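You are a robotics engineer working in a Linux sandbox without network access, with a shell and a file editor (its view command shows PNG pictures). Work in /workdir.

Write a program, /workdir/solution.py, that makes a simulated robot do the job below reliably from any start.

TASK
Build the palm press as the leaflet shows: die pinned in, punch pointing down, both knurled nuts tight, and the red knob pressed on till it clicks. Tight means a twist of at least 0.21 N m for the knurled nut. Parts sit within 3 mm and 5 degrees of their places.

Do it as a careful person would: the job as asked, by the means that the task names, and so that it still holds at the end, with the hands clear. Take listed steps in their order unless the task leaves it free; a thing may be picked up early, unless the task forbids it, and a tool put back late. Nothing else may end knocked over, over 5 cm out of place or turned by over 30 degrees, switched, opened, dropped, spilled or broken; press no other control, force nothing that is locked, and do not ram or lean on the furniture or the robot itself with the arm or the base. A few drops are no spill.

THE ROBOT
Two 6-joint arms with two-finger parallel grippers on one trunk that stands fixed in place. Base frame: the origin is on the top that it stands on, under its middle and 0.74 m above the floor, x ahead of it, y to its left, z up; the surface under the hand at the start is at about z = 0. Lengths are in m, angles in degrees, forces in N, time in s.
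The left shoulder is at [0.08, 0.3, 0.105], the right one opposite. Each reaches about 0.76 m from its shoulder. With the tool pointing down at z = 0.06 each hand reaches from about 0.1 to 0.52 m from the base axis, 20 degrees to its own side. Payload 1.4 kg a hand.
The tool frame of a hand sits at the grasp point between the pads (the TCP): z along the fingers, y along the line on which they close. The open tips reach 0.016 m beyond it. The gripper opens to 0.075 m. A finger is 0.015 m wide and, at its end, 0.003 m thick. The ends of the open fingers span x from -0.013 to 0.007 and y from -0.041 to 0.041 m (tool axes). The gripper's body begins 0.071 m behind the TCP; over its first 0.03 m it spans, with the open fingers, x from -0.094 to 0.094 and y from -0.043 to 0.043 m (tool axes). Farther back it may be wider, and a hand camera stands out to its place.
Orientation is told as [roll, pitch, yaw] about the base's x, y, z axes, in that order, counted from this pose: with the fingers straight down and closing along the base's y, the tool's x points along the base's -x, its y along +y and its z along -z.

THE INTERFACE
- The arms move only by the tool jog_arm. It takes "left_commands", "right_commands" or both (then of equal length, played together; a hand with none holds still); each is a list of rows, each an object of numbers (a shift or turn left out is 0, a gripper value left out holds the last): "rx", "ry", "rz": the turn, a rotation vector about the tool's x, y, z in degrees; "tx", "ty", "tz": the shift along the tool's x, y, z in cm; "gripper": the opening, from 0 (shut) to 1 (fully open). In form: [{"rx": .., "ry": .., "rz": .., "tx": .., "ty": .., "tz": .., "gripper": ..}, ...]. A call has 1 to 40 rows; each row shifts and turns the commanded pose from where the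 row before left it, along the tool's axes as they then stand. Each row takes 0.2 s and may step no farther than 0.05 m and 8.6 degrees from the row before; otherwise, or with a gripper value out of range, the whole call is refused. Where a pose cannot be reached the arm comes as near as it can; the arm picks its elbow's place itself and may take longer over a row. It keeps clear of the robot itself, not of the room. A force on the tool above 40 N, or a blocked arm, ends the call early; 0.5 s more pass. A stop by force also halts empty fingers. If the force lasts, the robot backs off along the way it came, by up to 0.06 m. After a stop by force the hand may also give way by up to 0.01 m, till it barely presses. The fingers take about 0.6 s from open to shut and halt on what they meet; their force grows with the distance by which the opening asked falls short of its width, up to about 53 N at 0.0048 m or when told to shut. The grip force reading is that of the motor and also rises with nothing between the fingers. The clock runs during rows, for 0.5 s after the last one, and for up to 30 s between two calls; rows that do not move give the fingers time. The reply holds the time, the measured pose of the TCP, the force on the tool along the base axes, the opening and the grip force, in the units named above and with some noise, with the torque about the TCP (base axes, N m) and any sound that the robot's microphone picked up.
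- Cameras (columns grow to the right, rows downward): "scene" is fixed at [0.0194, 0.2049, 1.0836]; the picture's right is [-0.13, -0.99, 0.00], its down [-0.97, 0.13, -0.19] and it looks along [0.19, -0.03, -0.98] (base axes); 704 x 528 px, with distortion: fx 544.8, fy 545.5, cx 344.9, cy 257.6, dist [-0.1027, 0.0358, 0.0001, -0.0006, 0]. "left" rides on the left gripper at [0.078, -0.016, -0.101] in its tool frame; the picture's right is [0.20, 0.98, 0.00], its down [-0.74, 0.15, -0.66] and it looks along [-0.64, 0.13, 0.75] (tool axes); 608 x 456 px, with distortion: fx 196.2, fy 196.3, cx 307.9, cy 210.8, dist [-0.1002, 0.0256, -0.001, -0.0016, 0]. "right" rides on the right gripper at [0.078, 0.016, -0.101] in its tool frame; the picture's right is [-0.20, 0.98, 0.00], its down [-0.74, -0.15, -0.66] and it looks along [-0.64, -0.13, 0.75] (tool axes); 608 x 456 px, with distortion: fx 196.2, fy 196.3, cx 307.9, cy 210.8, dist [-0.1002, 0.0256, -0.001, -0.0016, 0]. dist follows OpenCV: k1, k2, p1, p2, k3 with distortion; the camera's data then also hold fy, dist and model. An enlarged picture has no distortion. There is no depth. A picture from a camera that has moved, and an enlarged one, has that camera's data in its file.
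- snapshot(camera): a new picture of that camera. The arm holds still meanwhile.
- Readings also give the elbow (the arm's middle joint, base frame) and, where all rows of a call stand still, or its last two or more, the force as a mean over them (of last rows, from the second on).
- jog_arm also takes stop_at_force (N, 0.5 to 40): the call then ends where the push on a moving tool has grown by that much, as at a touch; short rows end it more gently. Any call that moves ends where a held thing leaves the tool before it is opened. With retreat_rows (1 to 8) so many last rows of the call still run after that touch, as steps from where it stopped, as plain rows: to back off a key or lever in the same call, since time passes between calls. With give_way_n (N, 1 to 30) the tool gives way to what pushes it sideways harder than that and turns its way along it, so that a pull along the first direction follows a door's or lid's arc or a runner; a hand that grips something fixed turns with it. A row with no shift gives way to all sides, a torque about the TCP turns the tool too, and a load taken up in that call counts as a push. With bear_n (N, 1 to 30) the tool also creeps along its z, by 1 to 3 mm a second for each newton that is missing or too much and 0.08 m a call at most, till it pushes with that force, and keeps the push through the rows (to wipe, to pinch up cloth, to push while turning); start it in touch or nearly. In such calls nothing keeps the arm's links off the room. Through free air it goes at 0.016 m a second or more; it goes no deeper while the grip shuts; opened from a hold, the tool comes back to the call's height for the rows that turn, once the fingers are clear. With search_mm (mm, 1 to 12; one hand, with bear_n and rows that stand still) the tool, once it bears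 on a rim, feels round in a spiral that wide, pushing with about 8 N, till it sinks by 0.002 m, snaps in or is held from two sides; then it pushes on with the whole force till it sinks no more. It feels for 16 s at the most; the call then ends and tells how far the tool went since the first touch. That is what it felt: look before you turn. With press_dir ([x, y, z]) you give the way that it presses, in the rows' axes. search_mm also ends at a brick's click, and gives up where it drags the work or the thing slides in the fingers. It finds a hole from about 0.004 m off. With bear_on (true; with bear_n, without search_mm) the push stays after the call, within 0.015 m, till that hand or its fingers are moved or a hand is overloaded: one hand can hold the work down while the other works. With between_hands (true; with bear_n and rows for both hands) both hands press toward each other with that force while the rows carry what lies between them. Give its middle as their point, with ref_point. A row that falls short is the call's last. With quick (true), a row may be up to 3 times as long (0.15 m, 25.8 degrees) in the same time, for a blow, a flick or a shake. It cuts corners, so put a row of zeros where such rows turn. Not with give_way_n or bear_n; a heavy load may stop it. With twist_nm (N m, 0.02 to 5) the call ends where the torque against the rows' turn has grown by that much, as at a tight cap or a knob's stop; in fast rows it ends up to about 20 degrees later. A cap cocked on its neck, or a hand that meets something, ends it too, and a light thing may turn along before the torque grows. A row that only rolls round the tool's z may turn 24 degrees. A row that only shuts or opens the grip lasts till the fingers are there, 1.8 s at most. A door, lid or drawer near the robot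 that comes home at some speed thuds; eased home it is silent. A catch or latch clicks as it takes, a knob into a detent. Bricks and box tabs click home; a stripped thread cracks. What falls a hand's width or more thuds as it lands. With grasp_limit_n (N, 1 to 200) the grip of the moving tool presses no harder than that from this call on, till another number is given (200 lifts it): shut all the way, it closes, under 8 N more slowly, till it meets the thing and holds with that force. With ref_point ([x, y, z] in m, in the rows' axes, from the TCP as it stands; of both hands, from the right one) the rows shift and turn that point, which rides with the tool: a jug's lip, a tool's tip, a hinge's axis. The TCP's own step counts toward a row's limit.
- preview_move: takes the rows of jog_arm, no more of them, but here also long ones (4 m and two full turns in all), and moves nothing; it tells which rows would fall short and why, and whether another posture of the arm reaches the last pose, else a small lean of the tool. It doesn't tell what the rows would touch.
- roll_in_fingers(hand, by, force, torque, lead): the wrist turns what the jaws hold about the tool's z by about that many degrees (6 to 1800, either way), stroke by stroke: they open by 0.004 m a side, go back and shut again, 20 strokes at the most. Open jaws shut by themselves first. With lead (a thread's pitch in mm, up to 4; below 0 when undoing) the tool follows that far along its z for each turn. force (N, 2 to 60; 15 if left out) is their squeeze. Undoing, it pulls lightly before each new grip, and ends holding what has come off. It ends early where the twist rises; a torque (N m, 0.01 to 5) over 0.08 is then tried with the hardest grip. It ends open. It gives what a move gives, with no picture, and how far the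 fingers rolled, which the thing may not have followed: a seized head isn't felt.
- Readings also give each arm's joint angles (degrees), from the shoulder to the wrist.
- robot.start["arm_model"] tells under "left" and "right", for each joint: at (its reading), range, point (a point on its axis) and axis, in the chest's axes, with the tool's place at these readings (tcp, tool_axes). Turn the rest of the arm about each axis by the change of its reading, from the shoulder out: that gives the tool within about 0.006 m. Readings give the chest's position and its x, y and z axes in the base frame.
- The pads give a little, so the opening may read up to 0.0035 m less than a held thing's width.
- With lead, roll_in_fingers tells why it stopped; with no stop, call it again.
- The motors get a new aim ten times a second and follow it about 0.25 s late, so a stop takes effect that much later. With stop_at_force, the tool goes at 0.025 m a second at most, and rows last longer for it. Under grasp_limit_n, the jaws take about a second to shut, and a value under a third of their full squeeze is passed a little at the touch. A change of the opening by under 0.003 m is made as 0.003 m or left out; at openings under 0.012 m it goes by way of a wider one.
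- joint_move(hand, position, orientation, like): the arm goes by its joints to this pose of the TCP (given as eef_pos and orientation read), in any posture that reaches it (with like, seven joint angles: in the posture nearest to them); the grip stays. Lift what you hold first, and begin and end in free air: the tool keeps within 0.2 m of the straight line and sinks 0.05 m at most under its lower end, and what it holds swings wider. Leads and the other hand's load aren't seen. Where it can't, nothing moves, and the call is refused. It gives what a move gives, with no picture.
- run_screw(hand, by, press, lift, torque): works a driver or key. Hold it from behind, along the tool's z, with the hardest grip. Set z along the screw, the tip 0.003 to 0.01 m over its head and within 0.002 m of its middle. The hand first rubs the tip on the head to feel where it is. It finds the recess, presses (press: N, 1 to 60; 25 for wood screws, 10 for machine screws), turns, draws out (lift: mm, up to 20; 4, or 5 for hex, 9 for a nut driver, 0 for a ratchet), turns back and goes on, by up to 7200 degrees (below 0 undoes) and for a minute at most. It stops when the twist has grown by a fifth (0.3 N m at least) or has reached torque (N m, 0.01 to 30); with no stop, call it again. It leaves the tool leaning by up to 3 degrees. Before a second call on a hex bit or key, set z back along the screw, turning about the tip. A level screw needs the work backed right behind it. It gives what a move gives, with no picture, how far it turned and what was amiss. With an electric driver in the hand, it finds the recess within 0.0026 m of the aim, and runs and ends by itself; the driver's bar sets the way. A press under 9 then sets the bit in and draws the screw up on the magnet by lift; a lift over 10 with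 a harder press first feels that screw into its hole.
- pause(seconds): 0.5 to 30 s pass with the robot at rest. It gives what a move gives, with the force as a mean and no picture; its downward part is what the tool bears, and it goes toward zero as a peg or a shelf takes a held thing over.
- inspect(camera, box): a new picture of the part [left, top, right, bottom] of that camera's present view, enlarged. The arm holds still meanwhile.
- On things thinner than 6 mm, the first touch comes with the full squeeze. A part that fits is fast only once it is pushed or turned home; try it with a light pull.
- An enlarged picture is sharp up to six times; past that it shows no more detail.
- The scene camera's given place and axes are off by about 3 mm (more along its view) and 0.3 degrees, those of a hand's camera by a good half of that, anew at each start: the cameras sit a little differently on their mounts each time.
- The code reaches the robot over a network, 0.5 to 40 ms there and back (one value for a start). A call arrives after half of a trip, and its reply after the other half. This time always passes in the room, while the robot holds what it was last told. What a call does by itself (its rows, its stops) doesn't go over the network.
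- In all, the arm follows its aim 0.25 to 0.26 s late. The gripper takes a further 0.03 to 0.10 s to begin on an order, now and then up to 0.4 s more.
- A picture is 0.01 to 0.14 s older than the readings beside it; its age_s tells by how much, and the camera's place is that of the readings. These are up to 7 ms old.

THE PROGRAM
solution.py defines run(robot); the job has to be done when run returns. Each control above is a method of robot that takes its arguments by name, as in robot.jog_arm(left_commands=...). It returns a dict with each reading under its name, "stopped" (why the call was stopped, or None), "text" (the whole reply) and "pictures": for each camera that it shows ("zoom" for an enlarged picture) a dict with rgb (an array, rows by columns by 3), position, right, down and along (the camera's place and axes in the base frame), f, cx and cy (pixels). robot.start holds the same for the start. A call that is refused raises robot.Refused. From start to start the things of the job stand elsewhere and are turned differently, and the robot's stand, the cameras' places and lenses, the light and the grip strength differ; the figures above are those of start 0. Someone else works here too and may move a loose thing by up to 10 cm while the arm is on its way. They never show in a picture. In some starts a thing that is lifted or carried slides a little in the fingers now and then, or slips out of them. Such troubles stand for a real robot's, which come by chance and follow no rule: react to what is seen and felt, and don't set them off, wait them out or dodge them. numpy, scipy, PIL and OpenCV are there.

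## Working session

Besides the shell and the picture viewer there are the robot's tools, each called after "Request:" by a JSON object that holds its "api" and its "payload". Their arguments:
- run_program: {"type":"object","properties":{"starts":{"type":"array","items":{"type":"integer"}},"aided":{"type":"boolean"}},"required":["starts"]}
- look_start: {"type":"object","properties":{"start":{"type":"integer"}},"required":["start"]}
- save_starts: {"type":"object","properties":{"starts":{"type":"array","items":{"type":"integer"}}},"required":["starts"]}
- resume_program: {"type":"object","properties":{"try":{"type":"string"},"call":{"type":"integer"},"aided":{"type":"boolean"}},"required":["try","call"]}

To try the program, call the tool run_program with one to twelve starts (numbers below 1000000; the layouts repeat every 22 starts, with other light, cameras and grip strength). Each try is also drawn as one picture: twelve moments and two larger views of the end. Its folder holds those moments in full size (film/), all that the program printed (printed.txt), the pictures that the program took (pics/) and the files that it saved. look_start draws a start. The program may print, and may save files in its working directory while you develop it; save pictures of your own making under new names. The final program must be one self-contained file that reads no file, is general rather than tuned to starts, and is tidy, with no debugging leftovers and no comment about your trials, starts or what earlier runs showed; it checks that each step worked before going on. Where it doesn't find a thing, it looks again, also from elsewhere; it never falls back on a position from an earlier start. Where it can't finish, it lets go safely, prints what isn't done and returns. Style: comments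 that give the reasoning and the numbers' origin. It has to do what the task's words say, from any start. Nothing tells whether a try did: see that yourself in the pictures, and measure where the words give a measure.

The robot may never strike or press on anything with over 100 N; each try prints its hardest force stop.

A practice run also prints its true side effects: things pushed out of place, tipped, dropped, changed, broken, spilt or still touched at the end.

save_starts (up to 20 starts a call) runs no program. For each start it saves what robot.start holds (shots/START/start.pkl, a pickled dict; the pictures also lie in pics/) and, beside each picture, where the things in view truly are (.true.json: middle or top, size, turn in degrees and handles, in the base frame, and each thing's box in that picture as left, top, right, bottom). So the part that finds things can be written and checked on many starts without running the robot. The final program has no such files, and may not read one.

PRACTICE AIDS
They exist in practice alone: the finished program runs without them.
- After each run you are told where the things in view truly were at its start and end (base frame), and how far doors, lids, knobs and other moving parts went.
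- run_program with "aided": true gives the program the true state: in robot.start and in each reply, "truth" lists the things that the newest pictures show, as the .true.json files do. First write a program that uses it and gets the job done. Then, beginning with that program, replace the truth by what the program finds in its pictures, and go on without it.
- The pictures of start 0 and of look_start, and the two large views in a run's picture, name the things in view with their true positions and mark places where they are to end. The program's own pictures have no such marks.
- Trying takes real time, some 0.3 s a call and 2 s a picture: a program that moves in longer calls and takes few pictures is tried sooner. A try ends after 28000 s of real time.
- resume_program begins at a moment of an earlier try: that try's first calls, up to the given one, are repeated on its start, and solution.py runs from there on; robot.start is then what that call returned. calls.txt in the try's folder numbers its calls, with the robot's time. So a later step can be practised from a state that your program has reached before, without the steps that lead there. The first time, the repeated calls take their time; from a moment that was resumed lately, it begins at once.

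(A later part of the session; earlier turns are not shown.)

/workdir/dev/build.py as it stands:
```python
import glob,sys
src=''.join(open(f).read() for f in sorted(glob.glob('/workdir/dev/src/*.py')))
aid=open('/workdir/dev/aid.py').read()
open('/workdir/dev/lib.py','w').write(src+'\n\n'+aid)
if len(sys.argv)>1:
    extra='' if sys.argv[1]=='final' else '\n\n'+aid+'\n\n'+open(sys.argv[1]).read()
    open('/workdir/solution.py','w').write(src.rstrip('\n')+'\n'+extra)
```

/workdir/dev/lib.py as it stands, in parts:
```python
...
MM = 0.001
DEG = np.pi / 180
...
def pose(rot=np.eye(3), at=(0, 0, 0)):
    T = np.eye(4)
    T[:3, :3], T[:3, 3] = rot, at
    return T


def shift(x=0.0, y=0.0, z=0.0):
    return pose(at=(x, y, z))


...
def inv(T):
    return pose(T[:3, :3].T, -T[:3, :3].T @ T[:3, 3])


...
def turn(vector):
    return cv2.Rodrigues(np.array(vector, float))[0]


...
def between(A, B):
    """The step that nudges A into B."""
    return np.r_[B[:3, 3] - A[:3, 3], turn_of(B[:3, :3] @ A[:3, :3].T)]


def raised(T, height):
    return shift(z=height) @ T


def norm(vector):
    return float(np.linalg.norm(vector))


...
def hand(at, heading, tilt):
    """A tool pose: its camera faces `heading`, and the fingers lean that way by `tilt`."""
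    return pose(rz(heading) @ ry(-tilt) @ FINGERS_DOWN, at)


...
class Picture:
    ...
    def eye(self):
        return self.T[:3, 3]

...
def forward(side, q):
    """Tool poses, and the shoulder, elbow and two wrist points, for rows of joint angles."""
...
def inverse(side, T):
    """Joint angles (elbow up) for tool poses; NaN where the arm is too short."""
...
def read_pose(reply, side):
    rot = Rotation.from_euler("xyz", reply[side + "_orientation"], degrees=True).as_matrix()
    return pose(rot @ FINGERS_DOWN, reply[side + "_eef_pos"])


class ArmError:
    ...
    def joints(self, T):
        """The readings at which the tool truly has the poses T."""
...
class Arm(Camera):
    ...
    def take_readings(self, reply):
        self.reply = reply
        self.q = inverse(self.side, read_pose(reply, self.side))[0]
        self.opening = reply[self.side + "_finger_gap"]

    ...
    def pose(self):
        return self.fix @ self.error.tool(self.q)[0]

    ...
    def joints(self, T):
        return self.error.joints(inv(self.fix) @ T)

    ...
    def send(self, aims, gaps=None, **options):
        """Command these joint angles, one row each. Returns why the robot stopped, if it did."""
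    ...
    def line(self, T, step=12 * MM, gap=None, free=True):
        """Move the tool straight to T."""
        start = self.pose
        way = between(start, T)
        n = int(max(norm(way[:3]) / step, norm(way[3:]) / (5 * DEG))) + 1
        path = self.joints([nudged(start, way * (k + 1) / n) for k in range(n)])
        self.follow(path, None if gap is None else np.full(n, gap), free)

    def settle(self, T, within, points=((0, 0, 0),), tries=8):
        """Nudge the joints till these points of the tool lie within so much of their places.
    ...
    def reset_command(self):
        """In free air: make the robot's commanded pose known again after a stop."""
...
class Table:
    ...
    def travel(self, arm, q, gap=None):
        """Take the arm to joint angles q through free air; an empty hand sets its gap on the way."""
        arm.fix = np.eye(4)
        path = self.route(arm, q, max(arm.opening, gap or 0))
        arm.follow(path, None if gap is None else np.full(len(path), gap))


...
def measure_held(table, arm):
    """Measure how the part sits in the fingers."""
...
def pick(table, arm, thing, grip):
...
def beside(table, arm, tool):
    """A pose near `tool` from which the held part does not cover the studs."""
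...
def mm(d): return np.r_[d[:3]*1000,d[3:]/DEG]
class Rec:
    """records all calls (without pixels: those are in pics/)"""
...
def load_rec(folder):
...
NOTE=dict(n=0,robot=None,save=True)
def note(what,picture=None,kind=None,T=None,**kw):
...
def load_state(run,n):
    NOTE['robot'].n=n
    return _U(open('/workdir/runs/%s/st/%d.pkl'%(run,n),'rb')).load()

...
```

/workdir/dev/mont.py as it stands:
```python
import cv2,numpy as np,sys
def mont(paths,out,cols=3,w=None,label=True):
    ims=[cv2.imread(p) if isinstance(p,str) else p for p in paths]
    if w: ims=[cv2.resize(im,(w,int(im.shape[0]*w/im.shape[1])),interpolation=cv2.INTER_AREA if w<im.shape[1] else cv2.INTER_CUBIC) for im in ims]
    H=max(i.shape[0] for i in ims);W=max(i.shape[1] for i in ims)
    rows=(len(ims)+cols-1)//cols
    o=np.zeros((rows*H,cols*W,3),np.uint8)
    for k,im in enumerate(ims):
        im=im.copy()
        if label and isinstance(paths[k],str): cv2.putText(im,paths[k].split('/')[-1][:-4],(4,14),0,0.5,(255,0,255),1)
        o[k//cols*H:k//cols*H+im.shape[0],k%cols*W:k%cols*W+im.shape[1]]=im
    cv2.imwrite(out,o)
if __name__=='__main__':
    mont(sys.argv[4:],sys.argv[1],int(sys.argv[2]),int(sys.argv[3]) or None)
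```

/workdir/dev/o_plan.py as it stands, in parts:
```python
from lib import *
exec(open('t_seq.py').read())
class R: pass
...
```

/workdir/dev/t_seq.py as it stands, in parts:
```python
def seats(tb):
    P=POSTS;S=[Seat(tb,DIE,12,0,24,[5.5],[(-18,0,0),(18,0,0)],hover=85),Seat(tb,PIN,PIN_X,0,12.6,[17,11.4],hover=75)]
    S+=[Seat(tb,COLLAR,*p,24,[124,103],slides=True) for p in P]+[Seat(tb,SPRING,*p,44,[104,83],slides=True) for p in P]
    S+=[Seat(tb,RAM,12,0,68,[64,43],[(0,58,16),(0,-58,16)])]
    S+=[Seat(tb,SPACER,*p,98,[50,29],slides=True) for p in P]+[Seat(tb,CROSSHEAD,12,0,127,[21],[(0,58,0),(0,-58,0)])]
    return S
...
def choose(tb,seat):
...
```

```bash
cd /workdir; sed -n '/seat ram/,$p' runs/017_start0/printed.txt | grep -v " base#" | cut -c1-150 | head -90; ls runs/017_start0/st; n=runs/017_start0/n; python3 dev/mont.py view/a.png 3 608 $n/13[4-6]* $n/139* $n/143* $n/145*
```

```text
===== seat ram plate left merit 0.81 tilt 10 pick heading -25 seat heading -90 release 0 plan 0.1s [0.28 0.48 0.02] [0.3  0.08]
325 lying#96 ram plate merit=0.80 ag=0.90 moved=[ 1.77  0.3  -1.25 -0.15 -0.31 -0.  ]
327 lying#97 ram plate merit=0.73 ag=0.90 moved=[ 0.44 -0.55 -0.26 -0.1  -0.11 -0.07]
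338 shut  gap=31.6mm force=51.40 aim=[ 0.37  0.12  0.25  0.05 -0.11 -0.06] pulled=[-0.01  0.01 -0.29  0.05  0.09 -0.  ]
339 held#98 ram plate ag=0.83 moved=[-0.12  0.06  0.15 -0.15 -0.   -0.03] grip=[ 1.12 -0.24 10.74]
342 held#99 ram plate ag=0.85 moved=[-0.06 -0.29 -5.08 -0.93  0.03  0.  ] grip=[ 2.04 -0.27 15.74]
346 lower  aim=68.0mm off=[-0.26 -0.02 -0.24  0.1  -0.05  0.26] force=[3.1, -3.2, 1.2]
347 held#102 ram plate ag=0.84 moved=[ 0.15 -0.23 -0.32 -0.17 -0.16 -0.  ] grip=[ 1.92 -0.18 16.08]
351 start  off=[-0.29 -0.14 -0.08 -0.01  0.06  0.01]
352 lower  aim=62.4mm off=[ 0.48  0.04  0.9   0.09 -0.04  0.02] force=[1.8, -2.0, 0.3]
353 lower  aim=59.3mm off=[-0.86  0.27 -1.33  0.2   0.25 -0.03] force=[2.5, -2.8, -0.8]
354 lower  aim=47.0mm off=[0.33 0.43 0.17 0.19 0.16 0.09] force=[2.9, -4.3, 1.2]
355 held#104 ram plate ag=0.84 moved=[ 0.03 -0.02 -0.01 -0.01 -0.03 -0.  ] grip=[ 1.91 -0.17 16.09]
363 start  off=[-0.21  0.31 -0.12  0.04  0.03 -0.06]
364 lower  aim=41.4mm off=[ 0.22 -0.1  -1.62 -0.06  0.03  0.15] force=[2.7, -3.4, 0.8]
365 lower  aim=37.0mm off=[-0.46 -0.75 -0.95  0.04 -0.07 -0.14] force=[4.1, -3.0, 0.1]
366 lower  aim=21.0mm off=[-0.52 -0.7  -0.78  0.05  0.02 -0.06] force=[3.1, -2.8, -0.1]
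367 lower  aim=5.3mm off=[ 0.13  0.23  0.5  -0.06  0.03  0.05] force=[3.1, -3.7, 0.6]
368 lower  aim=0.00 off=[-0.61 -0.52  1.77  0.05  0.03 -0.16] force=[1.1, -0.7, 0.5]
369 lower  aim=0.00 off=[-0.43  0.1  -1.05  0.04 -0.07 -0.04] force=[3.0, -2.3, 3.4]
373 after#108 ram plate
state 373
===== seat spacer left merit 0.60 tilt 10 pick heading 46 seat heading -30 release 6 plan 1.3s [0.38 0.06 0.01] [0.3  0.14]
375 lying#109 spacer merit=0.76 ag=0.80 moved=[ 0.23  1.    0.86  0.11 -0.1   0.  ]
377 lying#110 spacer merit=0.64 ag=0.81 moved=[ 0.48  0.77  0.04  0.   -0.08 -0.  ]
383 shut  gap=20.5mm force=52.60 aim=[-0.05 -0.2  -0.62  0.04  0.11 -0.03] pulled=[-0.1   0.1   0.   -0.01  0.01 -0.2 ]
384 held#111 spacer ag=0.63 moved=[-1.15 -1.14  0.62 -1.36  1.26 -0.  ] grip=[ 0.92 -0.    4.64]
387 held#112 spacer ag=0.63 moved=[-0.03  0.02 -0.03 -0.24  0.22  0.  ] grip=[0.94 0.08 4.67]
392 lower  aim=54.0mm off=[ 0.56  0.3  -0.48  0.14 -0.02  0.02] force=[2.8, -1.9, 1.8]
393 held#116 spacer ag=0.60 moved=[-0.05 -0.02  0.1  -0.3  -0.06 -0.  ] grip=[1.01 0.1  4.56]
398 start  off=[ 0.18 -0.05 -0.   -0.15 -0.01  0.06]
399 lower  aim=48.5mm off=[-0.13  0.18  0.52 -0.11  0.07 -0.03] force=[2.5, -1.4, 2.4]
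400 lower  aim=45.0mm off=[ 0.8  -0.27  1.47  0.18 -0.22 -0.06] force=[3.0, -1.7, 1.3]
401 lower  aim=44.0mm off=[-0.15  0.   -1.36 -0.13  0.21  0.05] force=[2.2, -1.4, 1.2]
402 lower  aim=33.0mm off=[-0.1   0.25 -0.09  0.07 -0.03  0.01] force=[3.2, -2.4, 2.4]
403 lower  aim=28.9mm off=[ 0.27 -0.46  1.28 -0.24  0.04 -0.16] force=[3.1, -1.6, 1.0]
404 lower  aim=26.2mm off=[-0.25  0.19 -0.34  0.08  0.19 -0.11] force=[1.8, -2.0, 2.4]
405 lower  aim=23.0mm off=[-0.12  0.78 -1.11  0.02 -0.12  0.2 ] force=[2.5, -2.5, 2.3]
406 lower  aim=6.9mm off=[-0.46 -0.33  0.99 -0.07 -0.06 -0.22] force=[0.6, 0.5, 1.6]
407 lower  aim=5.6mm off=[-0.15  0.83 -0.52  0.15 -0.08 -0.07] force=[0.0, 0.0, 1.3]
411 after#120 spacer
state 411
===== seat spacer right merit 0.81 tilt 20 pick heading 7 seat heading 45 release 6 plan 0.2s [ 0.4  -0.28  0.01] [0.3  0.02]
414 lying#121 spacer merit=0.91 ag=0.85 moved=[-2.99  0.44  0.43 -0.44 -0.06 -0.  ]
416 lying#122 spacer merit=0.76 ag=0.82 moved=[ 0.08 -0.28  0.34 -0.1  -0.13  0.  ]
423 shut  gap=20.5mm force=51.90 aim=[-0.01 -0.11  0.76 -0.17 -0.03 -0.02] pulled=[-0.88 -0.52 -0.62  0.08  0.11 -0.07]
424 held#123 spacer ag=0.60 moved=[-0.77 -0.29  0.17 -0.    1.51 -0.01] grip=[-0.18  0.29  6.87]
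427 held#124 spacer ag=0.66 moved=[-0.45 -0.49  0.04 -1.42  0.92  0.  ] grip=[0.05 0.35 6.74]
432 lower  aim=54.0mm off=[ 0.11 -0.93  1.3   0.26 -0.32 -0.17] force=[3.4, 4.2, 2.8]
433 held#128 spacer ag=0.63 moved=[ 0.17  0.04 -0.08 -0.21 -0.22 -0.  ] grip=[-0.06  0.33  6.87]
445 start  off=[ 0.2   0.05  1.23  0.09  0.07 -0.14]
446 lower  aim=49.7mm off=[ 0.72  1.72  1.3   0.24 -0.35  0.17] force=[1.5, 1.3, 1.2]
447 lower  aim=47.0mm off=[ 0.67 -0.19  0.07 -0.11  0.01 -0.12] force=[1.4, 4.2, 1.8]
448 lower  aim=44.0mm off=[-0.82 -0.19 -2.1  -0.33  0.35  0.02] force=[0.8, 2.9, 1.1]
449 lower  aim=33.0mm off=[ 0.06  0.56 -0.84  0.02 -0.01  0.22] force=[2.9, 4.1, 2.1]
450 lower  aim=28.2mm off=[-0.68  0.11  1.46  0.1  -0.21  0.18] force=[3.3, 4.8, 1.8]
451 lower  aim=25.6mm off=[-0.74 -0.38 -1.56  0.08  0.2   0.09] force=[-2.0, -1.2, -1.0]
452 lower  aim=9.1mm off=[-0.86  0.5   2.1   0.08  0.2   0.09] force=[1.9, 2.4, 2.0]
453 lower  aim=5.6mm off=[-0.91  0.54 -1.87  0.08  0.2   0.09] force=[2.1, 3.5, 2.1]
457 after#132 spacer
state 457
===== seat crosshead right merit 0.27 tilt 30 pick heading 84 seat heading 90 release 0 plan 0.1s [0.43 0.06 0.01] [0.3  0.08]
459 lying#133 crosshead merit=0.89 ag=0.94 moved=[ 0.45 -1.69  0.85 -0.31 -0.3  -0.01]
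461 lying#134 crosshead merit=0.77 ag=0.94 moved=[-1.11  0.64 -0.64  0.09  0.08  0.23]
469 shut  gap=29.7mm force=52.60 aim=[ 0.31  0.49  0.88  0.18 -0.02 -0.04] pulled=[-0.3  -0.09 -0.2   0.    0.    0.  ]
470 held#135 crosshead ag=0.90 moved=[-0.26  0.14  0.59  0.1  -0.45 -0.08] grip=[ 1.35  0.29 15.35]
473 held#136 crosshead ag=0.83 moved=[ 0.28  1.31 -0.87  0.39 -0.11  0.03] grip=[ 0.65  0.   16.72]
477 held#139 crosshead ag=0.85 moved=[-0.14 -0.24  0.13 -0.06  0.    0.  ] grip=[ 0.79  0.14 16.49]
487 start  off=[-0.44 -0.28 -0.56 -0.1   0.09 -0.  ]
488 lower  aim=18.9mm off=[-0.75 -0.94  1.07 -0.2   0.26 -0.01] force=[4.7, 5.2, 2.7]
489 lower  aim=16.0mm off=[-0.9  -0.75  4.38  0.39 -0.27 -0.08] force=[3.9, 5.1, 3.8]
490 lower  aim=16.4mm off=[-1.12 -0.57  3.96  0.29 -0.27  0.02] force=[-0.1, -1.6, -2.3]
492 held#141 crosshead ag=0.86 moved=[ 0.14  0.37 -0.07  0.31 -0.15  0.02] grip=[ 0.53  0.01 16.72]
502 start  off=[-0.61  1.14  0.36  0.26 -0.18  0.05]
503 lower  aim=19.9mm off=[ 0.33  0.36  4.43  0.75 -0.54 -0.02] force=[2.9, 4.2, 1.5]
504 lower  aim=20.3mm off=[-0.19  0.85  3.66  0.65 -0.54 -0.03] force=[-3.3, -3.7, -5.4]
506 held#143 crosshead ag=0.72 moved=[-0.58 -0.18 -2.37  0.61  0.07  0.39] grip=[ 1.91  0.56 18.66]
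510 start  off=[-0.26  0.   -0.61 -0.    0.02 -0.04]
511 lower  aim=18.9mm off=[ 1.4   0.79  2.76  0.38 -0.35 -0.01] force=[0.8, 1.7, -0.1]
512 lower  aim=17.6mm off=[ 0.46  1.12  3.54  0.68 -0.62  0.06] force=[4.3, 4.5, 2.8]
513 lower  aim=17.2mm off=[ 1.37  0.99  3.99  0.68 -0.53 -0.1 ] force=[-0.6, -0.6, -0.5]
515 held#145 crosshead ag=0.83 moved=[ 0.4  -0.33 -0.95 -0.82  0.1  -0.42] grip=[ 2.58  0.13 19.38]
525 start  off=[ 0.51  0.05 -0.33 -0.06  0.01 -0.  ]
526 lower  aim=19.2mm off=[-1.12  0.38  1.4  -0.06  0.01  0.2 ] force=[4.3, 4.7, -0.1]
527 lower  aim=16.6mm off=[-0.23 -0.    4.11  0.63 -0.45  0.08] force=[4.7, 3.4, 2.2]
528 lower  aim=16.7mm off=[ 0.3  -0.18  3.84  0.43 -0.44 -0.03] force=[-3.6, -4.9, -5.1]
Traceback (most recent call last):
140.pkl
175.pkl
214.pkl
256.pkl
302.pkl
36.pkl
373.pkl
411.pkl
457.pkl
99.pkl
```

```bash
cd /workdir; n=runs/017_start0/n; python3 dev/mont.py view/a.png 3 560 $n/137* $n/141* $n/143*; grep -E "^(47[3-9]|49[0-9]|50[0-9]|51[0-9]) base" runs/017_start0/printed.txt
```

```text
475 base#137 press base ag=0.67 moved=[ 0.45  2.16 -0.07 -0.74 -0.19  0.01]
475 base#138 press base ag=0.67 moved=[ 0.45  2.16 -0.07 -0.74 -0.19  0.01]
478 base#140 press base ag=0.93 moved=[-0.19 -0.07  0.1   0.02  0.05  0.01]
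493 base#142 press base ag=0.94 moved=[-0.52  0.47  0.31  0.15  0.15  0.09]
507 base#144 press base ag=0.92 moved=[ 0.02  0.01  0.08  0.01 -0.01  0.01]
516 base#146 press base ag=0.90 moved=[ 0.68 -0.03 -0.2  -0.02 -0.16 -0.12]
```

View /workdir/view/a.png

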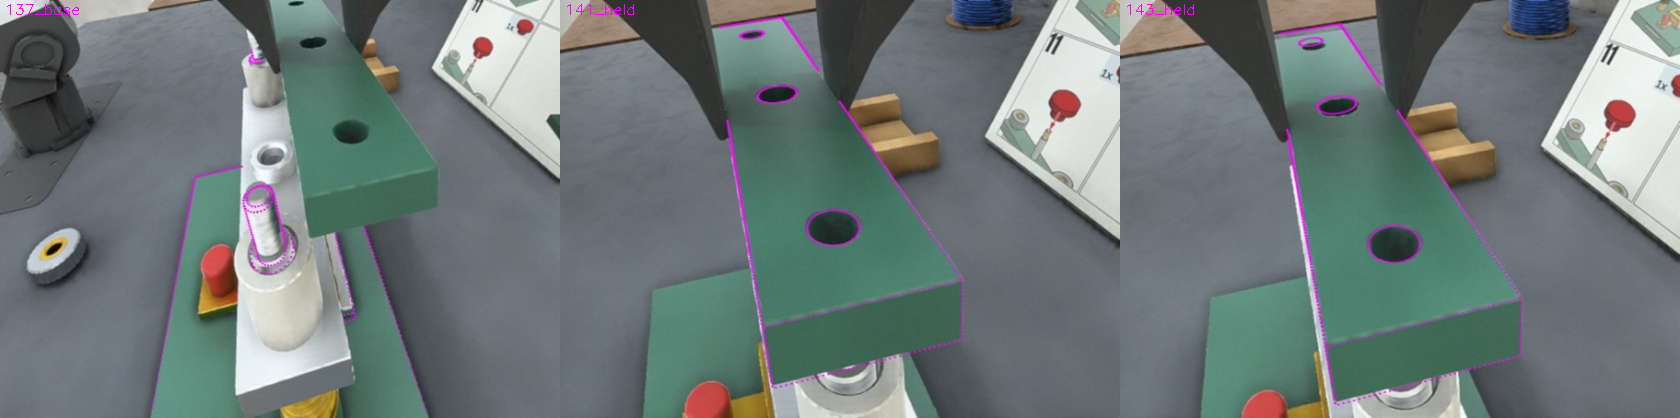

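```bash
cd /workdir/dev; python3 - <<'E'
s=open('t_seq.py').read()
a=s.index('def run')
open('t_common.py','w').write(s[:a])
open('t_x.py','w').write(s[:a]+'''
def show(arm,goal,what):
    r=arm.reply;note(what,off=between(goal,arm.pose@arm.grip),f=r[arm.side+'_contact_force'],tq=r[arm.side+'_torque'],t=r['t'],stopped=r['stopped'])
def run(robot):
    robot=NOTE['robot']=Rec(robot);tb,i=load_state('017_start0',457)
    seat=seats(tb)[i];plan,thing,relay=choose(tb,seat);arm=plan.arm;goal=plan.goal
    pick(tb,arm,thing,plan.grip)
    tool_at=lambda h:raised(goal,h)@inv(arm.grip)
    tb.travel(arm,arm.error.joints(beside(tb,arm,tool_at(seat.hover)))[0]);measure_held(tb,arm)
    arm.line(tool_at(seat.hover),6*MM)
    for dx,dy in ((0,-2.5),(2.5,0),(0,0)):
        measure_held(tb,arm)
        T=shift(dx*MM,dy*MM)@tool_at(24*MM);arm.line(T,4*MM);arm.settle(T,.6*MM);show(arm,goal,'start')
        d=-arm.pose[2,:3]
        r=robot.jog_arm(**{arm.side+'_commands':[{}]*3},bear_n=10,search_mm=4,press_dir=[float(v) for v in d])
        arm.take_readings(r);print(r['text']);show(arm,goal,'searched')
        for k in range(2):
            arm.take_readings(robot.jog_arm(**{arm.side+'_commands':[{}]*3}));show(arm,goal,'still')
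        measure_held(tb,arm)
        arm.command=read_pose(arm.reply,arm.side)
        arm.line(raised(arm.pose,(goal[2,3]+30*MM)-(arm.pose@arm.grip)[2,3]),4*MM,free=False);note('up',lead=arm.lead,bias=arm.bias,slack=arm.slack);show(arm,goal,'up')
        arm.reset_command();show(arm,goal,'reset')
        arm.line(tool_at(seat.hover),6*MM);show(arm,goal,'hover')
''')
E
python3 build.py t_x.py
```

```text
(no output)
```

Request:
{"api": "resume_program", "payload": {"try": "runs/017_start0", "call": 457}}

```text
start 0: the program ran to its end; ended at 728 s after 56 calls; force stops 0; side effects: pp head is still touched; picture: runs/018_start0/film.png
truly, at the start (base frame, m): brass die middle [0.212, 0.49, 0.01], turned 134.0 degrees; red die pin middle [0.373, -0.069, 0.018], turned -87.0 degrees; ram plate middle [0.198, 0.298, 0.019], turned 155.0 degrees; green crosshead middle [0.432, 0.061, 0.006], turned -96.0 degrees; push rod middle [0.246, -0.13, 0.049], turned -77.0 degrees; brass collar middle [0.164, 0.068, 0.01], turned 163.0 degrees; yellow press spring middle [0.494, 0.399, 0.02], turned -162.0 degrees; white spacer middle [0.402, -0.275, 0.014], turned -38.0 degrees; brass collar middle [0.374, 0.182, 0.01], turned -120.0 degrees; yellow press spring middle [0.261, 0.212, 0.02], turned -46.0 degrees; white spacer middle [0.377, 0.061, 0.014], turned 76.0 degrees; red palm knob middle [0.383, -0.146, 0.015], turned 59.0 degrees; knurled nut middle [0.141, 0.139, 0.009], turned 172.0 degrees; knurled nut middle [0.149, -0.073, 0.009], turned 158.0 degrees; wooden rest middle [0.405, 0.29, 0.012], turned -90.0 degrees; press base middle [0.285, 0.08, 0.074], turned -90.0 degrees
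truly, at the end (base frame, m): brass die middle [0.281, 0.08, 0.034], turned -90.0 degrees; red die pin middle [0.259, 0.08, 0.031], turned -105.0 degrees; ram plate middle [0.297, 0.081, 0.087], turned 90.0 degrees; green crosshead middle [0.297, 0.08, 0.16], turned -90.0 degrees; push rod middle [0.246, -0.13, 0.049], turned -77.0 degrees; brass collar middle [0.297, 0.138, 0.034], turned -172.0 degrees; yellow press spring middle [0.297, 0.022, 0.064], turned -151.0 degrees; white spacer middle [0.297, 0.022, 0.112], turned 4.0 degrees; brass collar middle [0.297, 0.022, 0.034], turned -164.0 degrees; yellow press spring middle [0.296, 0.138, 0.064], turned -15.0 degrees; white spacer middle [0.297, 0.139, 0.112], turned -1.0 degrees; knurled nut middle [0.141, 0.139, 0.009], turned 172.0 degrees; knurled nut middle [0.149, -0.073, 0.009], turned 158.0 degrees; press base middle [0.285, 0.08, 0.074], turned -90.0 degrees; pin block middle [0.24, -0.104, 0.011], turned -77.0 degrees; leaflet middle [0.584, 0.063, 0.133], turned -87.0 degrees
1.4   -0.46   0.08] slack=[ 5.18 14.39  7.77  0.46  0.32  0.35]
500 up  off=[-1.47 -1.43 24.47  0.41  0.76  0.28] f=[-4.6, -5.7, -7.6] tq=[0.04, 0.0, 0.03] t=694.90 stopped=None
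501 reset  off=[-1.46 -2.09 23.41  0.22  0.76  0.28] f=[1.6, 2.5, 2.0] tq=[0.12, -0.02, 0.0] t=695.60 stopped=None
502 hover  off=[-2.14 -3.85 25.74 -1.34  1.02 -0.2 ] f=[-5.5, -7.9, -8.9] tq=[0.15, -0.04, 0.07] t=697.10 stopped=None
503 held#9 crosshead ag=0.81 moved=[ 0.57 -0.07 -1.33 -1.03 -0.2  -0.32] grip=[ 1.9  -0.14 19.48]
506 start  off=[ 0.2   0.06 24.75  0.07 -0.07  0.02] f=[0.5, 2.1, -4.6] tq=[-0.06, -0.06, -0.01] t=700.70 stopped=None
t: 720.4
left_eef_pos: [0.2917, 0.4106, 0.3125]
left_orientation: [0.0, -35.9, 24.9]
left_contact_force: [-0.4, -0.2, -0.6]
left_mean force: [-0.02, -0.09, -0.02]
left_torque: [-0.04, -0.03, -0.01]
left_finger_gap: 0.0273
left_grip_force: 0.1
left_joint angles: [-25.7, -12.1, 0.0, 73.6, 82.6, 89.5, -0.7]
left_elbow: [0.028, 0.2852, 0.363]
right_eef_pos: [0.3025, 0.0627, 0.1427]
right_orientation: [-2.2, -34.9, 92.3]
right_contact_force: [0.1, -6.2, 8.5]
right_mean force: [1.13, -1.22, 7.18]
right_torque: [0.13, 0.06, 0.21]
right_finger_gap: 0.0297
right_grip_force: 51.9
right_joint angles: [51.8, 17.2, 0.0, 84.0, 49.6, 70.0, -34.5]
right_elbow: [0.1199, -0.223, 0.3572]
right joints allow a turn about the tool's z of: [160.0, -80.0]
the right tool went since the first touch: [-0.0002, 0.0, -0.0003]
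chest position: [0.0, 0.0001, 0.1049]
chest axes: [[1.0, 0.0, 0.0001], [0.0, 1.0, 0.0], [-0.0001, 0.0, 1.0]]
507 searched  off=[-0.7   4.03  0.4   6.24 -3.76  0.19] f=[0.1, -6.2, 8.5] tq=[0.13, 0.06, 0.21] t=720.40 stopped=None
508 still  off=[-0.58  4.13  0.31  6.24 -3.76  0.09] f=[-0.8, -5.7, 7.7] tq=[0.17, 0.06, 0.19] t=721.50 stopped=None
509 still  off=[-0.58  4.13  0.31  6.24 -3.76  0.09] f=[-0.5, -6.8, 8.4] tq=[0.13, 0.06, 0.2] t=722.70 stopped=None
510 held#10 crosshead ag=0.29 moved=[-0.29 -1.43  0.7  -0.57 -0.41  0.11] grip=[ 2.54  0.15 18.07]
511 up  lead=[ -4.93 -37.1  -61.76   1.29  -0.62   0.06] bias=[  2.   -22.29 -18.28  -1.23  -0.54   0.04] slack=[ 4.81 14.89  8.41  0.48  0.32  0.31]
511 up  off=[-1.38  2.37  2.99  3.08 -2.78  0.26] f=[-3.3, -5.8, -5.5] tq=[0.22, 0.0, 0.06] t=725.30 stopped=None
512 reset  off=[-0.21  1.21  2.47  2.98 -2.87  0.21] f=[1.4, -0.5, -0.2] tq=[0.12, -0.03, 0.0] t=726.10 stopped=None
513 hover  off=[ 0.76 -0.26 28.6  -0.58  0.24 -0.07] f=[-5.1, -4.6, -7.6] tq=[-0.05, -0.07, -0.01] t=728.20 stopped=None
```

```bash
cd /workdir; grep -vE "^(left_|chest|right_)" runs/018_start0/printed.txt | cut -c1-220 | head -42;  n=runs/018_start0/n; ls $n; python3 dev/mont.py view/a.png 3 560 $n/006* $n/008* $n/010*
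```

```text
===== seat crosshead right merit 0.27 tilt 30 pick heading 84 seat heading 90 release 0 plan 0.2s [0.43 0.06 0.01] [0.3  0.08]
459 lying#1 crosshead merit=0.87 ag=0.92 moved=[ 0.83 -1.97  0.55 -0.19 -0.07 -0.01]
461 lying#2 crosshead merit=0.78 ag=0.97 moved=[-0.83 -0.18 -0.17 -0.02 -0.04  0.07]
472 shut  gap=29.7mm force=52.60 aim=[ 0.93  1.44  0.86  0.35 -0.33  0.14] pulled=[-0.59 -0.18 -0.25 -0.08  0.18  0.09]
473 held#3 crosshead ag=0.88 moved=[ 0.11  1.14  0.51  0.05 -0.5   0.15] grip=[ 1.26  0.27 15.43]
476 held#4 crosshead ag=0.84 moved=[ 0.22  1.47 -0.83  0.32 -0.18  0.06] grip=[ 0.4   0.06 16.84]
478 held#5 crosshead ag=0.83 moved=[ 0.14  0.31 -0.02  0.36 -0.28  0.07] grip=[ 0.16 -0.05 17.  ]
480 start  off=[ 0.02 -2.66 24.14 -0.16 -0.05 -0.02] f=[-3.4, -2.8, -5.4] tq=[-0.13, 0.03, -0.04] t=650.70 stopped=None
t: 669.6
right joints allow a turn about the tool's z of: [160.0, -80.0]
the right tool went since the first touch: [-0.002, -0.0008, -0.0007]
481 searched  off=[-1.37  2.68  0.27  5.62 -6.35  0.21] f=[6.2, 0.4, 7.1] tq=[-0.12, 0.26, 0.38] t=669.60 stopped=None
482 still  off=[-1.37  2.68  0.27  5.62 -6.35  0.21] f=[5.6, 0.9, 7.0] tq=[-0.01, 0.22, 0.33] t=670.80 stopped=None
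483 still  off=[-1.37  2.68  0.27  5.62 -6.35  0.21] f=[6.8, 0.5, 7.1] tq=[0.03, 0.2, 0.31] t=671.90 stopped=None
484 held#6 crosshead ag=0.30 moved=[-0.35 -1.03  0.71 -0.61 -0.15  0.02] grip=[ 0.53  0.24 15.83]
485 up  lead=[  0.5  -39.26 -46.23   0.44  -0.09   0.29] bias=[  0.6  -20.15 -15.73  -1.18  -0.39   0.08] slack=[ 5.36 14.53  8.36  0.46  0.3   0.35]
485 up  off=[-1.87  0.3   5.53  2.46 -4.8   0.49] f=[1.1, -4.3, -9.0] tq=[0.15, 0.0, 0.18] t=674.60 stopped=None
486 reset  off=[-0.38  0.03  3.67  2.26 -4.89  0.34] f=[-2.4, -2.8, -3.3] tq=[0.23, -0.12, -0.02] t=675.40 stopped=None
487 hover  off=[-0.07 -1.9  31.75 -0.27 -0.28 -0.04] f=[-3.8, -4.7, -7.8] tq=[-0.04, -0.07, 0.01] t=677.30 stopped=None
488 held#7 crosshead ag=0.45 moved=[ 0.45 -0.79  0.17 -0.42  0.14 -0.25] grip=[ 1.08 -0.23 15.31]
495 start  off=[ 2.9   0.18 24.32  0.09  0.07  0.18] f=[-3.3, -2.4, -7.6] tq=[-0.06, 0.0, -0.02] t=685.90 stopped=None
t: 690.1
right joints allow a turn about the tool's z of: [160.0, -80.0]
the right tool went since the first touch: [-0.0007, -0.0004, -0.0151]
stopped in row 3 (right hand): it sank and bears again, or is held from two sides; the commanded pose is now the measured one
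496 searched  off=[ 1.39 -0.11  4.69  1.57 -0.73 -0.02] f=[-0.9, 0.6, 0.8] tq=[-0.1, -0.02, -0.05] t=690.10 stopped=stopped in row 3 (right hand): it sank and bears again, or is held from two sides; the commanded pose is
497 still  off=[ 1.49 -0.12  4.69  1.57 -0.73 -0.02] f=[0.2, 0.0, 0.5] tq=[-0.04, -0.02, 0.0] t=691.30 stopped=None
498 still  off=[ 1.49 -0.12  4.69  1.57 -0.73 -0.02] f=[-0.7, 0.4, -0.4] tq=[-0.02, -0.07, -0.03] t=692.40 stopped=None
499 held#8 crosshead ag=0.65 moved=[-0.72  1.41 -2.66  0.02  0.5   0.3 ] grip=[ 1.3   0.43 18.31]
500 up  lead=[  0.42 -11.25 -17.83  -1.02   0.04   0.04] bias=[  1.31 -14.57 -13.29  -1.4   -0.46   0.08] slack=[ 5.18 14.39  7.77  0.46  0.32  0.35]
500 up  off=[-1.47 -1.43 24.47  0.41  0.76  0.28] f=[-4.6, -5.7, -7.6] tq=[0.04, 0.0, 0.03] t=694.90 stopped=None
501 reset  off=[-1.46 -2.09 23.41  0.22  0.76  0.28] f=[1.6, 2.5, 2.0] tq=[0.12, -0.02, 0.0] t=695.60 stopped=None
502 hover  off=[-2.14 -3.85 25.74 -1.34  1.02 -0.2 ] f=[-5.5, -7.9, -8.9] tq=[0.15, -0.04, 0.07] t=697.10 stopped=None
503 held#9 crosshead ag=0.81 moved=[ 0.57 -0.07 -1.33 -1.03 -0.2  -0.32] grip=[ 1.9  -0.14 19.48]
506 start  off=[ 0.2   0.06 24.75  0.07 -0.07  0.02] f=[0.5, 2.1, -4.6] tq=[-0.06, -0.06, -0.01] t=700.70 stopped=None
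t: 720.4
right joints allow a turn about the tool's z of: [160.0, -80.0]
the right tool went since the first touch: [-0.0002, 0.0, -0.0003]
507 searched  off=[-0.7   4.03  0.4   6.24 -3.76  0.19] f=[0.1, -6.2, 8.5] tq=[0.13, 0.06, 0.21] t=720.40 stopped=None
508 still  off=[-0.58  4.13  0.31  6.24 -3.76  0.09] f=[-0.8, -5.7, 7.7] tq=[0.17, 0.06, 0.19] t=721.50 stopped=None
509 still  off=[-0.58  4.13  0.31  6.24 -3.76  0.09] f=[-0.5, -6.8, 8.4] tq=[0.13, 0.06, 0.2] t=722.70 stopped=None
510 held#10 crosshead ag=0.29 moved=[-0.29 -1.43  0.7  -0.57 -0.41  0.11] grip=[ 2.54  0.15 18.07]
001_lying.jpg
002_lying.jpg
003_held.jpg
004_held.jpg
005_held.jpg
006_held.jpg
007_held.jpg
008_held.jpg
009_held.jpg
010_held.jpg
```

View /workdir/view/a.png

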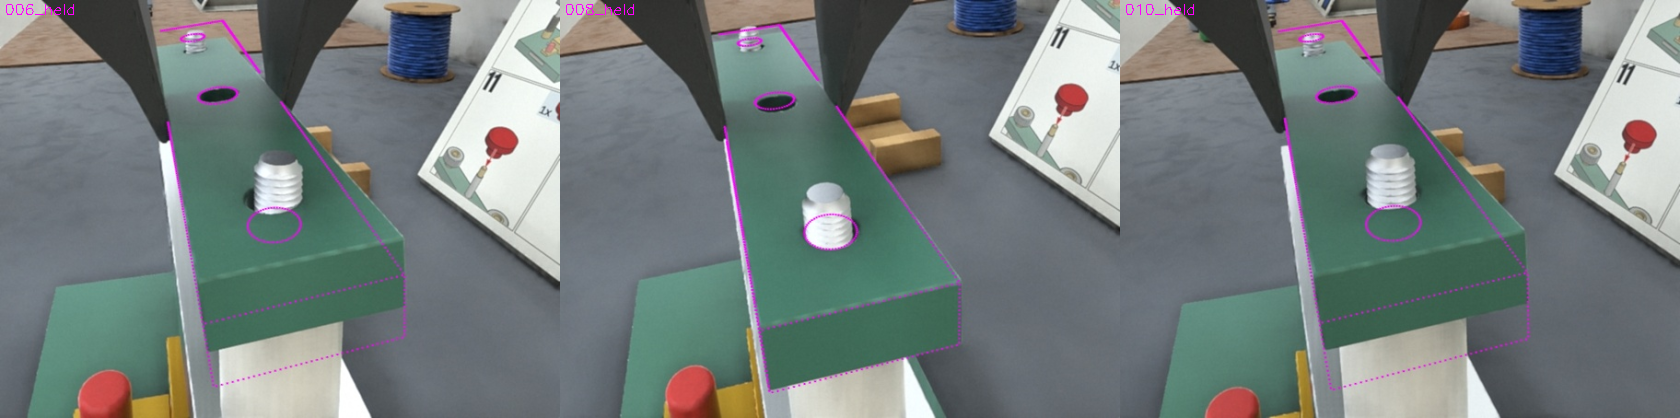

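```bash
cd /workdir/dev; cat > stiff.py <<'E'
from lib import *
def jac(side,q):
    T=forward(side,q+np.vstack([np.zeros(6),np.eye(6)*1e-5]))[0]
    return np.array([between(T[0],t) for t in T[1:]]).T/1e-5
for run in ('017_start0','016_start2','016_start6'):
  L=load_rec('/workdir/runs/'+run)
  for side in ('left','right'):
    cmd=read_pose(L[0][3],side);X=[];Y=[];Q=[]
    for n,name,kw,r in L[1:]:
        rows=kw.get(side+'_commands')
        if name!='jog_arm' or not rows: continue
        for w in rows: cmd=cmd@pose(turn(np.array([w.get(k,0) for k in('rx','ry','rz')])*DEG),np.array([w.get(k,0) for k in('tx','ty','tz')])/100)
        q=inverse(side,read_pose(r,side))[0];lead=inverse(side,cmd)[0]-q
        tau=-jac(side,q).T@np.r_[r[side+'_contact_force'],r[side+'_torque']]
        X.append(lead);Y.append(tau);Q.append(q)
    X=np.array(X);Y=np.array(Y)
    f=[np.polyfit(X[:,j],Y[:,j],1) for j in range(6)]
    print(run,side,len(X),'K',np.array([a[0] for a in f]),'off',np.array([a[1] for a in f]),'res',np.array([np.std(np.polyval(f[j],X[:,j])-Y[:,j]) for j in range(6)]),'lead sd deg',X.std(0)/DEG)
E
python3 stiff.py
```

```text
017_start0 left 282 K [ 23.84  21.75  65.06 -17.85   2.51   3.78] off [ 0.   -0.03 -0.02 -0.05  0.    0.  ] res [0.21 0.54 0.63 0.51 0.12 0.07] lead sd deg [0.19 0.65 0.58 0.61 0.4  0.29]
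017_start0 right 101 K [ 44.96  14.1  100.77 -12.6    4.43   7.1 ] off [ 0.   -0.46  0.13 -0.18 -0.02 -0.  ] res [0.3  1.01 0.9  1.05 0.12 0.11] lead sd deg [0.19 1.05 0.68 0.98 0.49 0.3 ]
016_start2 left 32 K [ 42.63  -6.2   70.33 -20.16  -3.84   9.24] off [-0.04  0.12 -0.13 -0.11  0.04 -0.  ] res [0.23 0.33 0.55 0.49 0.15 0.08] lead sd deg [0.21 0.55 0.49 0.42 0.48 0.35]
016_start2 right 34 K [ 28.32  -5.85 101.58 -18.68   0.24   7.75] off [ 0.01  0.08 -0.29 -0.15  0.02 -0.04] res [0.25 0.53 0.66 0.66 0.14 0.1 ] lead sd deg [0.21 0.55 0.45 0.51 0.59 0.39]
016_start6 left 33 K [13.41 15.19 41.33 -7.94  3.47  6.43] off [ 0.03  0.06 -0.15 -0.07 -0.01  0.  ] res [0.22 0.4  0.69 0.49 0.14 0.08] lead sd deg [0.35 0.49 0.59 0.58 0.48 0.49]
016_start6 right 35 K [ 36.03  -6.4   67.63 -28.51  -4.43   8.73] off [-0.06  0.07 -0.07 -0.37 -0.01 -0.02] res [0.3  0.55 0.83 0.74 0.12 0.11] lead sd deg [0.26 0.61 0.65 0.67 0.52 0.46]
```

```bash
cd /workdir/dev; cat > stiff2.py <<'E'
from lib import *
import glob
def jac(side,q):
    T=forward(side,q+np.vstack([np.zeros(6),np.eye(6)*1e-5]))[0]
    return np.array([between(T[0],t) for t in T[1:]]).T/1e-5
for f in sorted(glob.glob('/workdir/runs/00[3-9]*/rec.pkl')+glob.glob('/workdir/runs/01[0-3]*/rec.pkl')):
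  try: L=load_rec(os.path.dirname(f))
  except Exception as e: print(f,e);continue
  for side in ('left','right'):
    cmd=read_pose(L[0][3],side);k=0
    for n,name,kw,r in L[1:]:
        rows=kw.get(side+'_commands')
        if name!='jog_arm' or not rows: continue
        for w in rows: cmd=cmd@pose(turn(np.array([w.get(k,0) for k in('rx','ry','rz')])*DEG),np.array([w.get(k,0) for k in('tx','ty','tz')])/100)
        if r['stopped']: cmd=read_pose(r,side)
        q=inverse(side,read_pose(r,side))[0];lead=inverse(side,cmd)[0]-q
        F=np.array(r[side+'_contact_force']);J=jac(side,q)
        if norm(F)>9 and k<8: k+=1;print(f[14:17],side,n,'F',F,r[side+'_torque'],'lead',lead/DEG,'tauF',-J[:3].T@F,'tauM',-J[3:].T@r[side+'_torque'])
E
python3 stiff2.py
```

```text
012 right 28 F [-6.2 -4.6 -5.9] [0.08, -0.1, -0.09] lead [-0.36  0.26 -0.45  0.5  -0.33 -0.51] tauF [-0.55 -0.99 -2.73 -1.97  0.24 -0.23] tauM [ 0.09  0.13  0.13  0.13 -0.04 -0.06]
012 right 30 F [-8.3 -6.1 -8. ] [-0.04, -0.07, -0.09] lead [-0.11  0.53 -0.72 -0.13 -0.33 -0.22] tauF [-1.24 -1.88 -3.48 -2.76  0.03 -0.44] tauM [ 0.09  0.02  0.02  0.02 -0.1  -0.04]
```

```bash
cd /workdir/dev; (cat t_common.py; cat <<'E'
def jac(side,q):
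    T=forward(side,q+np.vstack([np.zeros(6),np.eye(6)*1e-5]))[0]
    return np.array([between(T[0],t) for t in T[1:]]).T/1e-5
def run(robot):
    robot=NOTE['robot']=Rec(robot);tb,i=load_state('017_start0',457)
    arm=tb.arms[1];A=[];B=[]
    for h,t,push in ((0,0,(0,0,-1)),(0,35,(0,0,-1)),(85,30,(0,0,-1)),(-85,30,(0,0,-1)),(45,10,(0,.3,-1)),(-45,10,(0,-.3,-1))):
        T=hand((.33,-.33,.02),h*DEG,t*DEG);tb.travel(arm,arm.error.joints(raised(T,.04))[0],0.);arm.line(T)
        for d in (15,40):
            arm.send(arm.joints(pose(at=np.array(push)*d*MM)@T)[[0,0,0,0]])
            r=arm.reply;F=np.array(r['right_mean force']);J=jac('right',arm.q);tau=-J.T@np.r_[F,r['right_torque']];tip=-J.T@np.r_[F,np.cross(arm.pose[:3,2]*.016,F)]
            print(h,t,d,'F',F,r['right_torque'],'lead',(arm.lead-arm.bias)/DEG,'tau',tau,'tip',tip,'off',mm(between(T,arm.pose)))
            A.append(arm.lead-arm.bias);B.append(np.r_[tau,tip])
        arm.send(arm.joints(raised(T,.03))[[0,0,0]])
    A=np.array(A);B=np.array(B);print('K',(B[:,:6]**2).sum(0)/(A*B[:,:6]).sum(0),(B[:,6:]**2).sum(0)/(A*B[:,6:]).sum(0))
E
) > t_x.py; python3 build.py t_x.py
```

```text
(no output)
```

Request:
{"api": "resume_program", "payload": {"try": "runs/017_start0", "call": 457}}

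```text
start 0: the program crashed; ended at 638 s after 9 calls; force stops 1, the hardest at 43 N; side effects: none; picture: runs/019_start0/film.png
truly, at the start (base frame, m): brass die middle [0.212, 0.49, 0.01], turned 134.0 degrees; red die pin middle [0.373, -0.069, 0.018], turned -87.0 degrees; ram plate middle [0.198, 0.298, 0.019], turned 155.0 degrees; green crosshead middle [0.432, 0.061, 0.006], turned -96.0 degrees; push rod middle [0.246, -0.13, 0.049], turned -77.0 degrees; brass collar middle [0.164, 0.068, 0.01], turned 163.0 degrees; yellow press spring middle [0.494, 0.399, 0.02], turned -162.0 degrees; white spacer middle [0.402, -0.275, 0.014], turned -38.0 degrees; brass collar middle [0.374, 0.182, 0.01], turned -120.0 degrees; yellow press spring middle [0.261, 0.212, 0.02], turned -46.0 degrees; white spacer middle [0.377, 0.061, 0.014], turned 76.0 degrees; red palm knob middle [0.383, -0.146, 0.015], turned 59.0 degrees; knurled nut middle [0.141, 0.139, 0.009], turned 172.0 degrees; knurled nut middle [0.149, -0.073, 0.009], turned 158.0 degrees; wooden rest middle [0.405, 0.29, 0.012], turned -90.0 degrees; press base middle [0.285, 0.08, 0.074], turned -90.0 degrees
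truly, at the end (base frame, m): brass die middle [0.281, 0.08, 0.034], turned -90.0 degrees; red die pin middle [0.259, 0.08, 0.031], turned -105.0 degrees; ram plate middle [0.297, 0.081, 0.087], turned 90.0 degrees; green crosshead middle [0.432, 0.061, 0.006], turned -96.0 degrees; push rod middle [0.246, -0.13, 0.049], turned -77.0 degrees; brass collar middle [0.297, 0.138, 0.034], turned -172.0 degrees; yellow press spring middle [0.297, 0.022, 0.064], turned -151.0 degrees; white spacer middle [0.297, 0.022, 0.112], turned 4.0 degrees; brass collar middle [0.297, 0.022, 0.034], turned -164.0 degrees; white spacer middle [0.297, 0.138, 0.112], turned -1.0 degrees; red palm knob middle [0.383, -0.146, 0.015], turned 59.0 degrees; knurled nut middle [0.141, 0.139, 0.009], turned 172.0 degrees; knurled nut middle [0.149, -0.073, 0.009], turned 158.0 degrees; pin block middle [0.24, -0.104, 0.011], turned -77.0 degrees; yellow webbing roll middle [0.625, -0.37, 0.013], turned -90.0 degrees; wooden rest middle [0.405, 0.29, 0.012], turned -90.0 degrees
0 0 15 F [ 4.95 -0.61  9.03] [0.07, 0.02, 0.0] lead [ 0.05  1.06  1.86 -2.38 -0.14  0.24] tau [ 0.02  2.72  3.21  0.61 -0.03  0.04] tip [ 0.02  2.82  3.31  0.72 -0.1   0.03] off [ 1.12 -1.15 -2.92 -0.19 -0.08  0.15]
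0 0 40 F [ 3.61 -1.4  25.38] [0.12, 0.02, -0.02] lead [ 0.09  4.31  3.69 -6.96 -0.09  0.28] tau [ 0.29  6.74  5.61 -0.61 -0.23  0.06] tip [ 0.27  6.83  5.71 -0.52 -0.37  0.07] off [-0.14 -0.94 -3.59 -0.18 -0.58  0.16]
0 35 15 F [-6.52  0.52 17.67] [-0.1, 0.03, -0.03] lead [-0.04  2.13  1.86 -3.66  0.18  0.05] tau [ 0.07  3.85  3.02  0.01 -0.03 -0.  ] tip [ 0.03  3.94  3.12  0.1   0.09 -0.03] off [-0.58  0.66 -2.25  0.1   0.04  0.13]
Traceback (most recent call last):
  File "solution.py", line 1618, in run
    r=arm.reply;F=np.array(r['right_mean force']);J=jac('right',arm.q);tau=-J.T@np.r_[F,r['right_torque']];tip=-J.T@np.r_[F,np.cross(arm.pose[:3,2]*.016,F)]
                           ~^^^^^^^^^^^^^^^^^^^^
KeyError: 'right_mean force'
```

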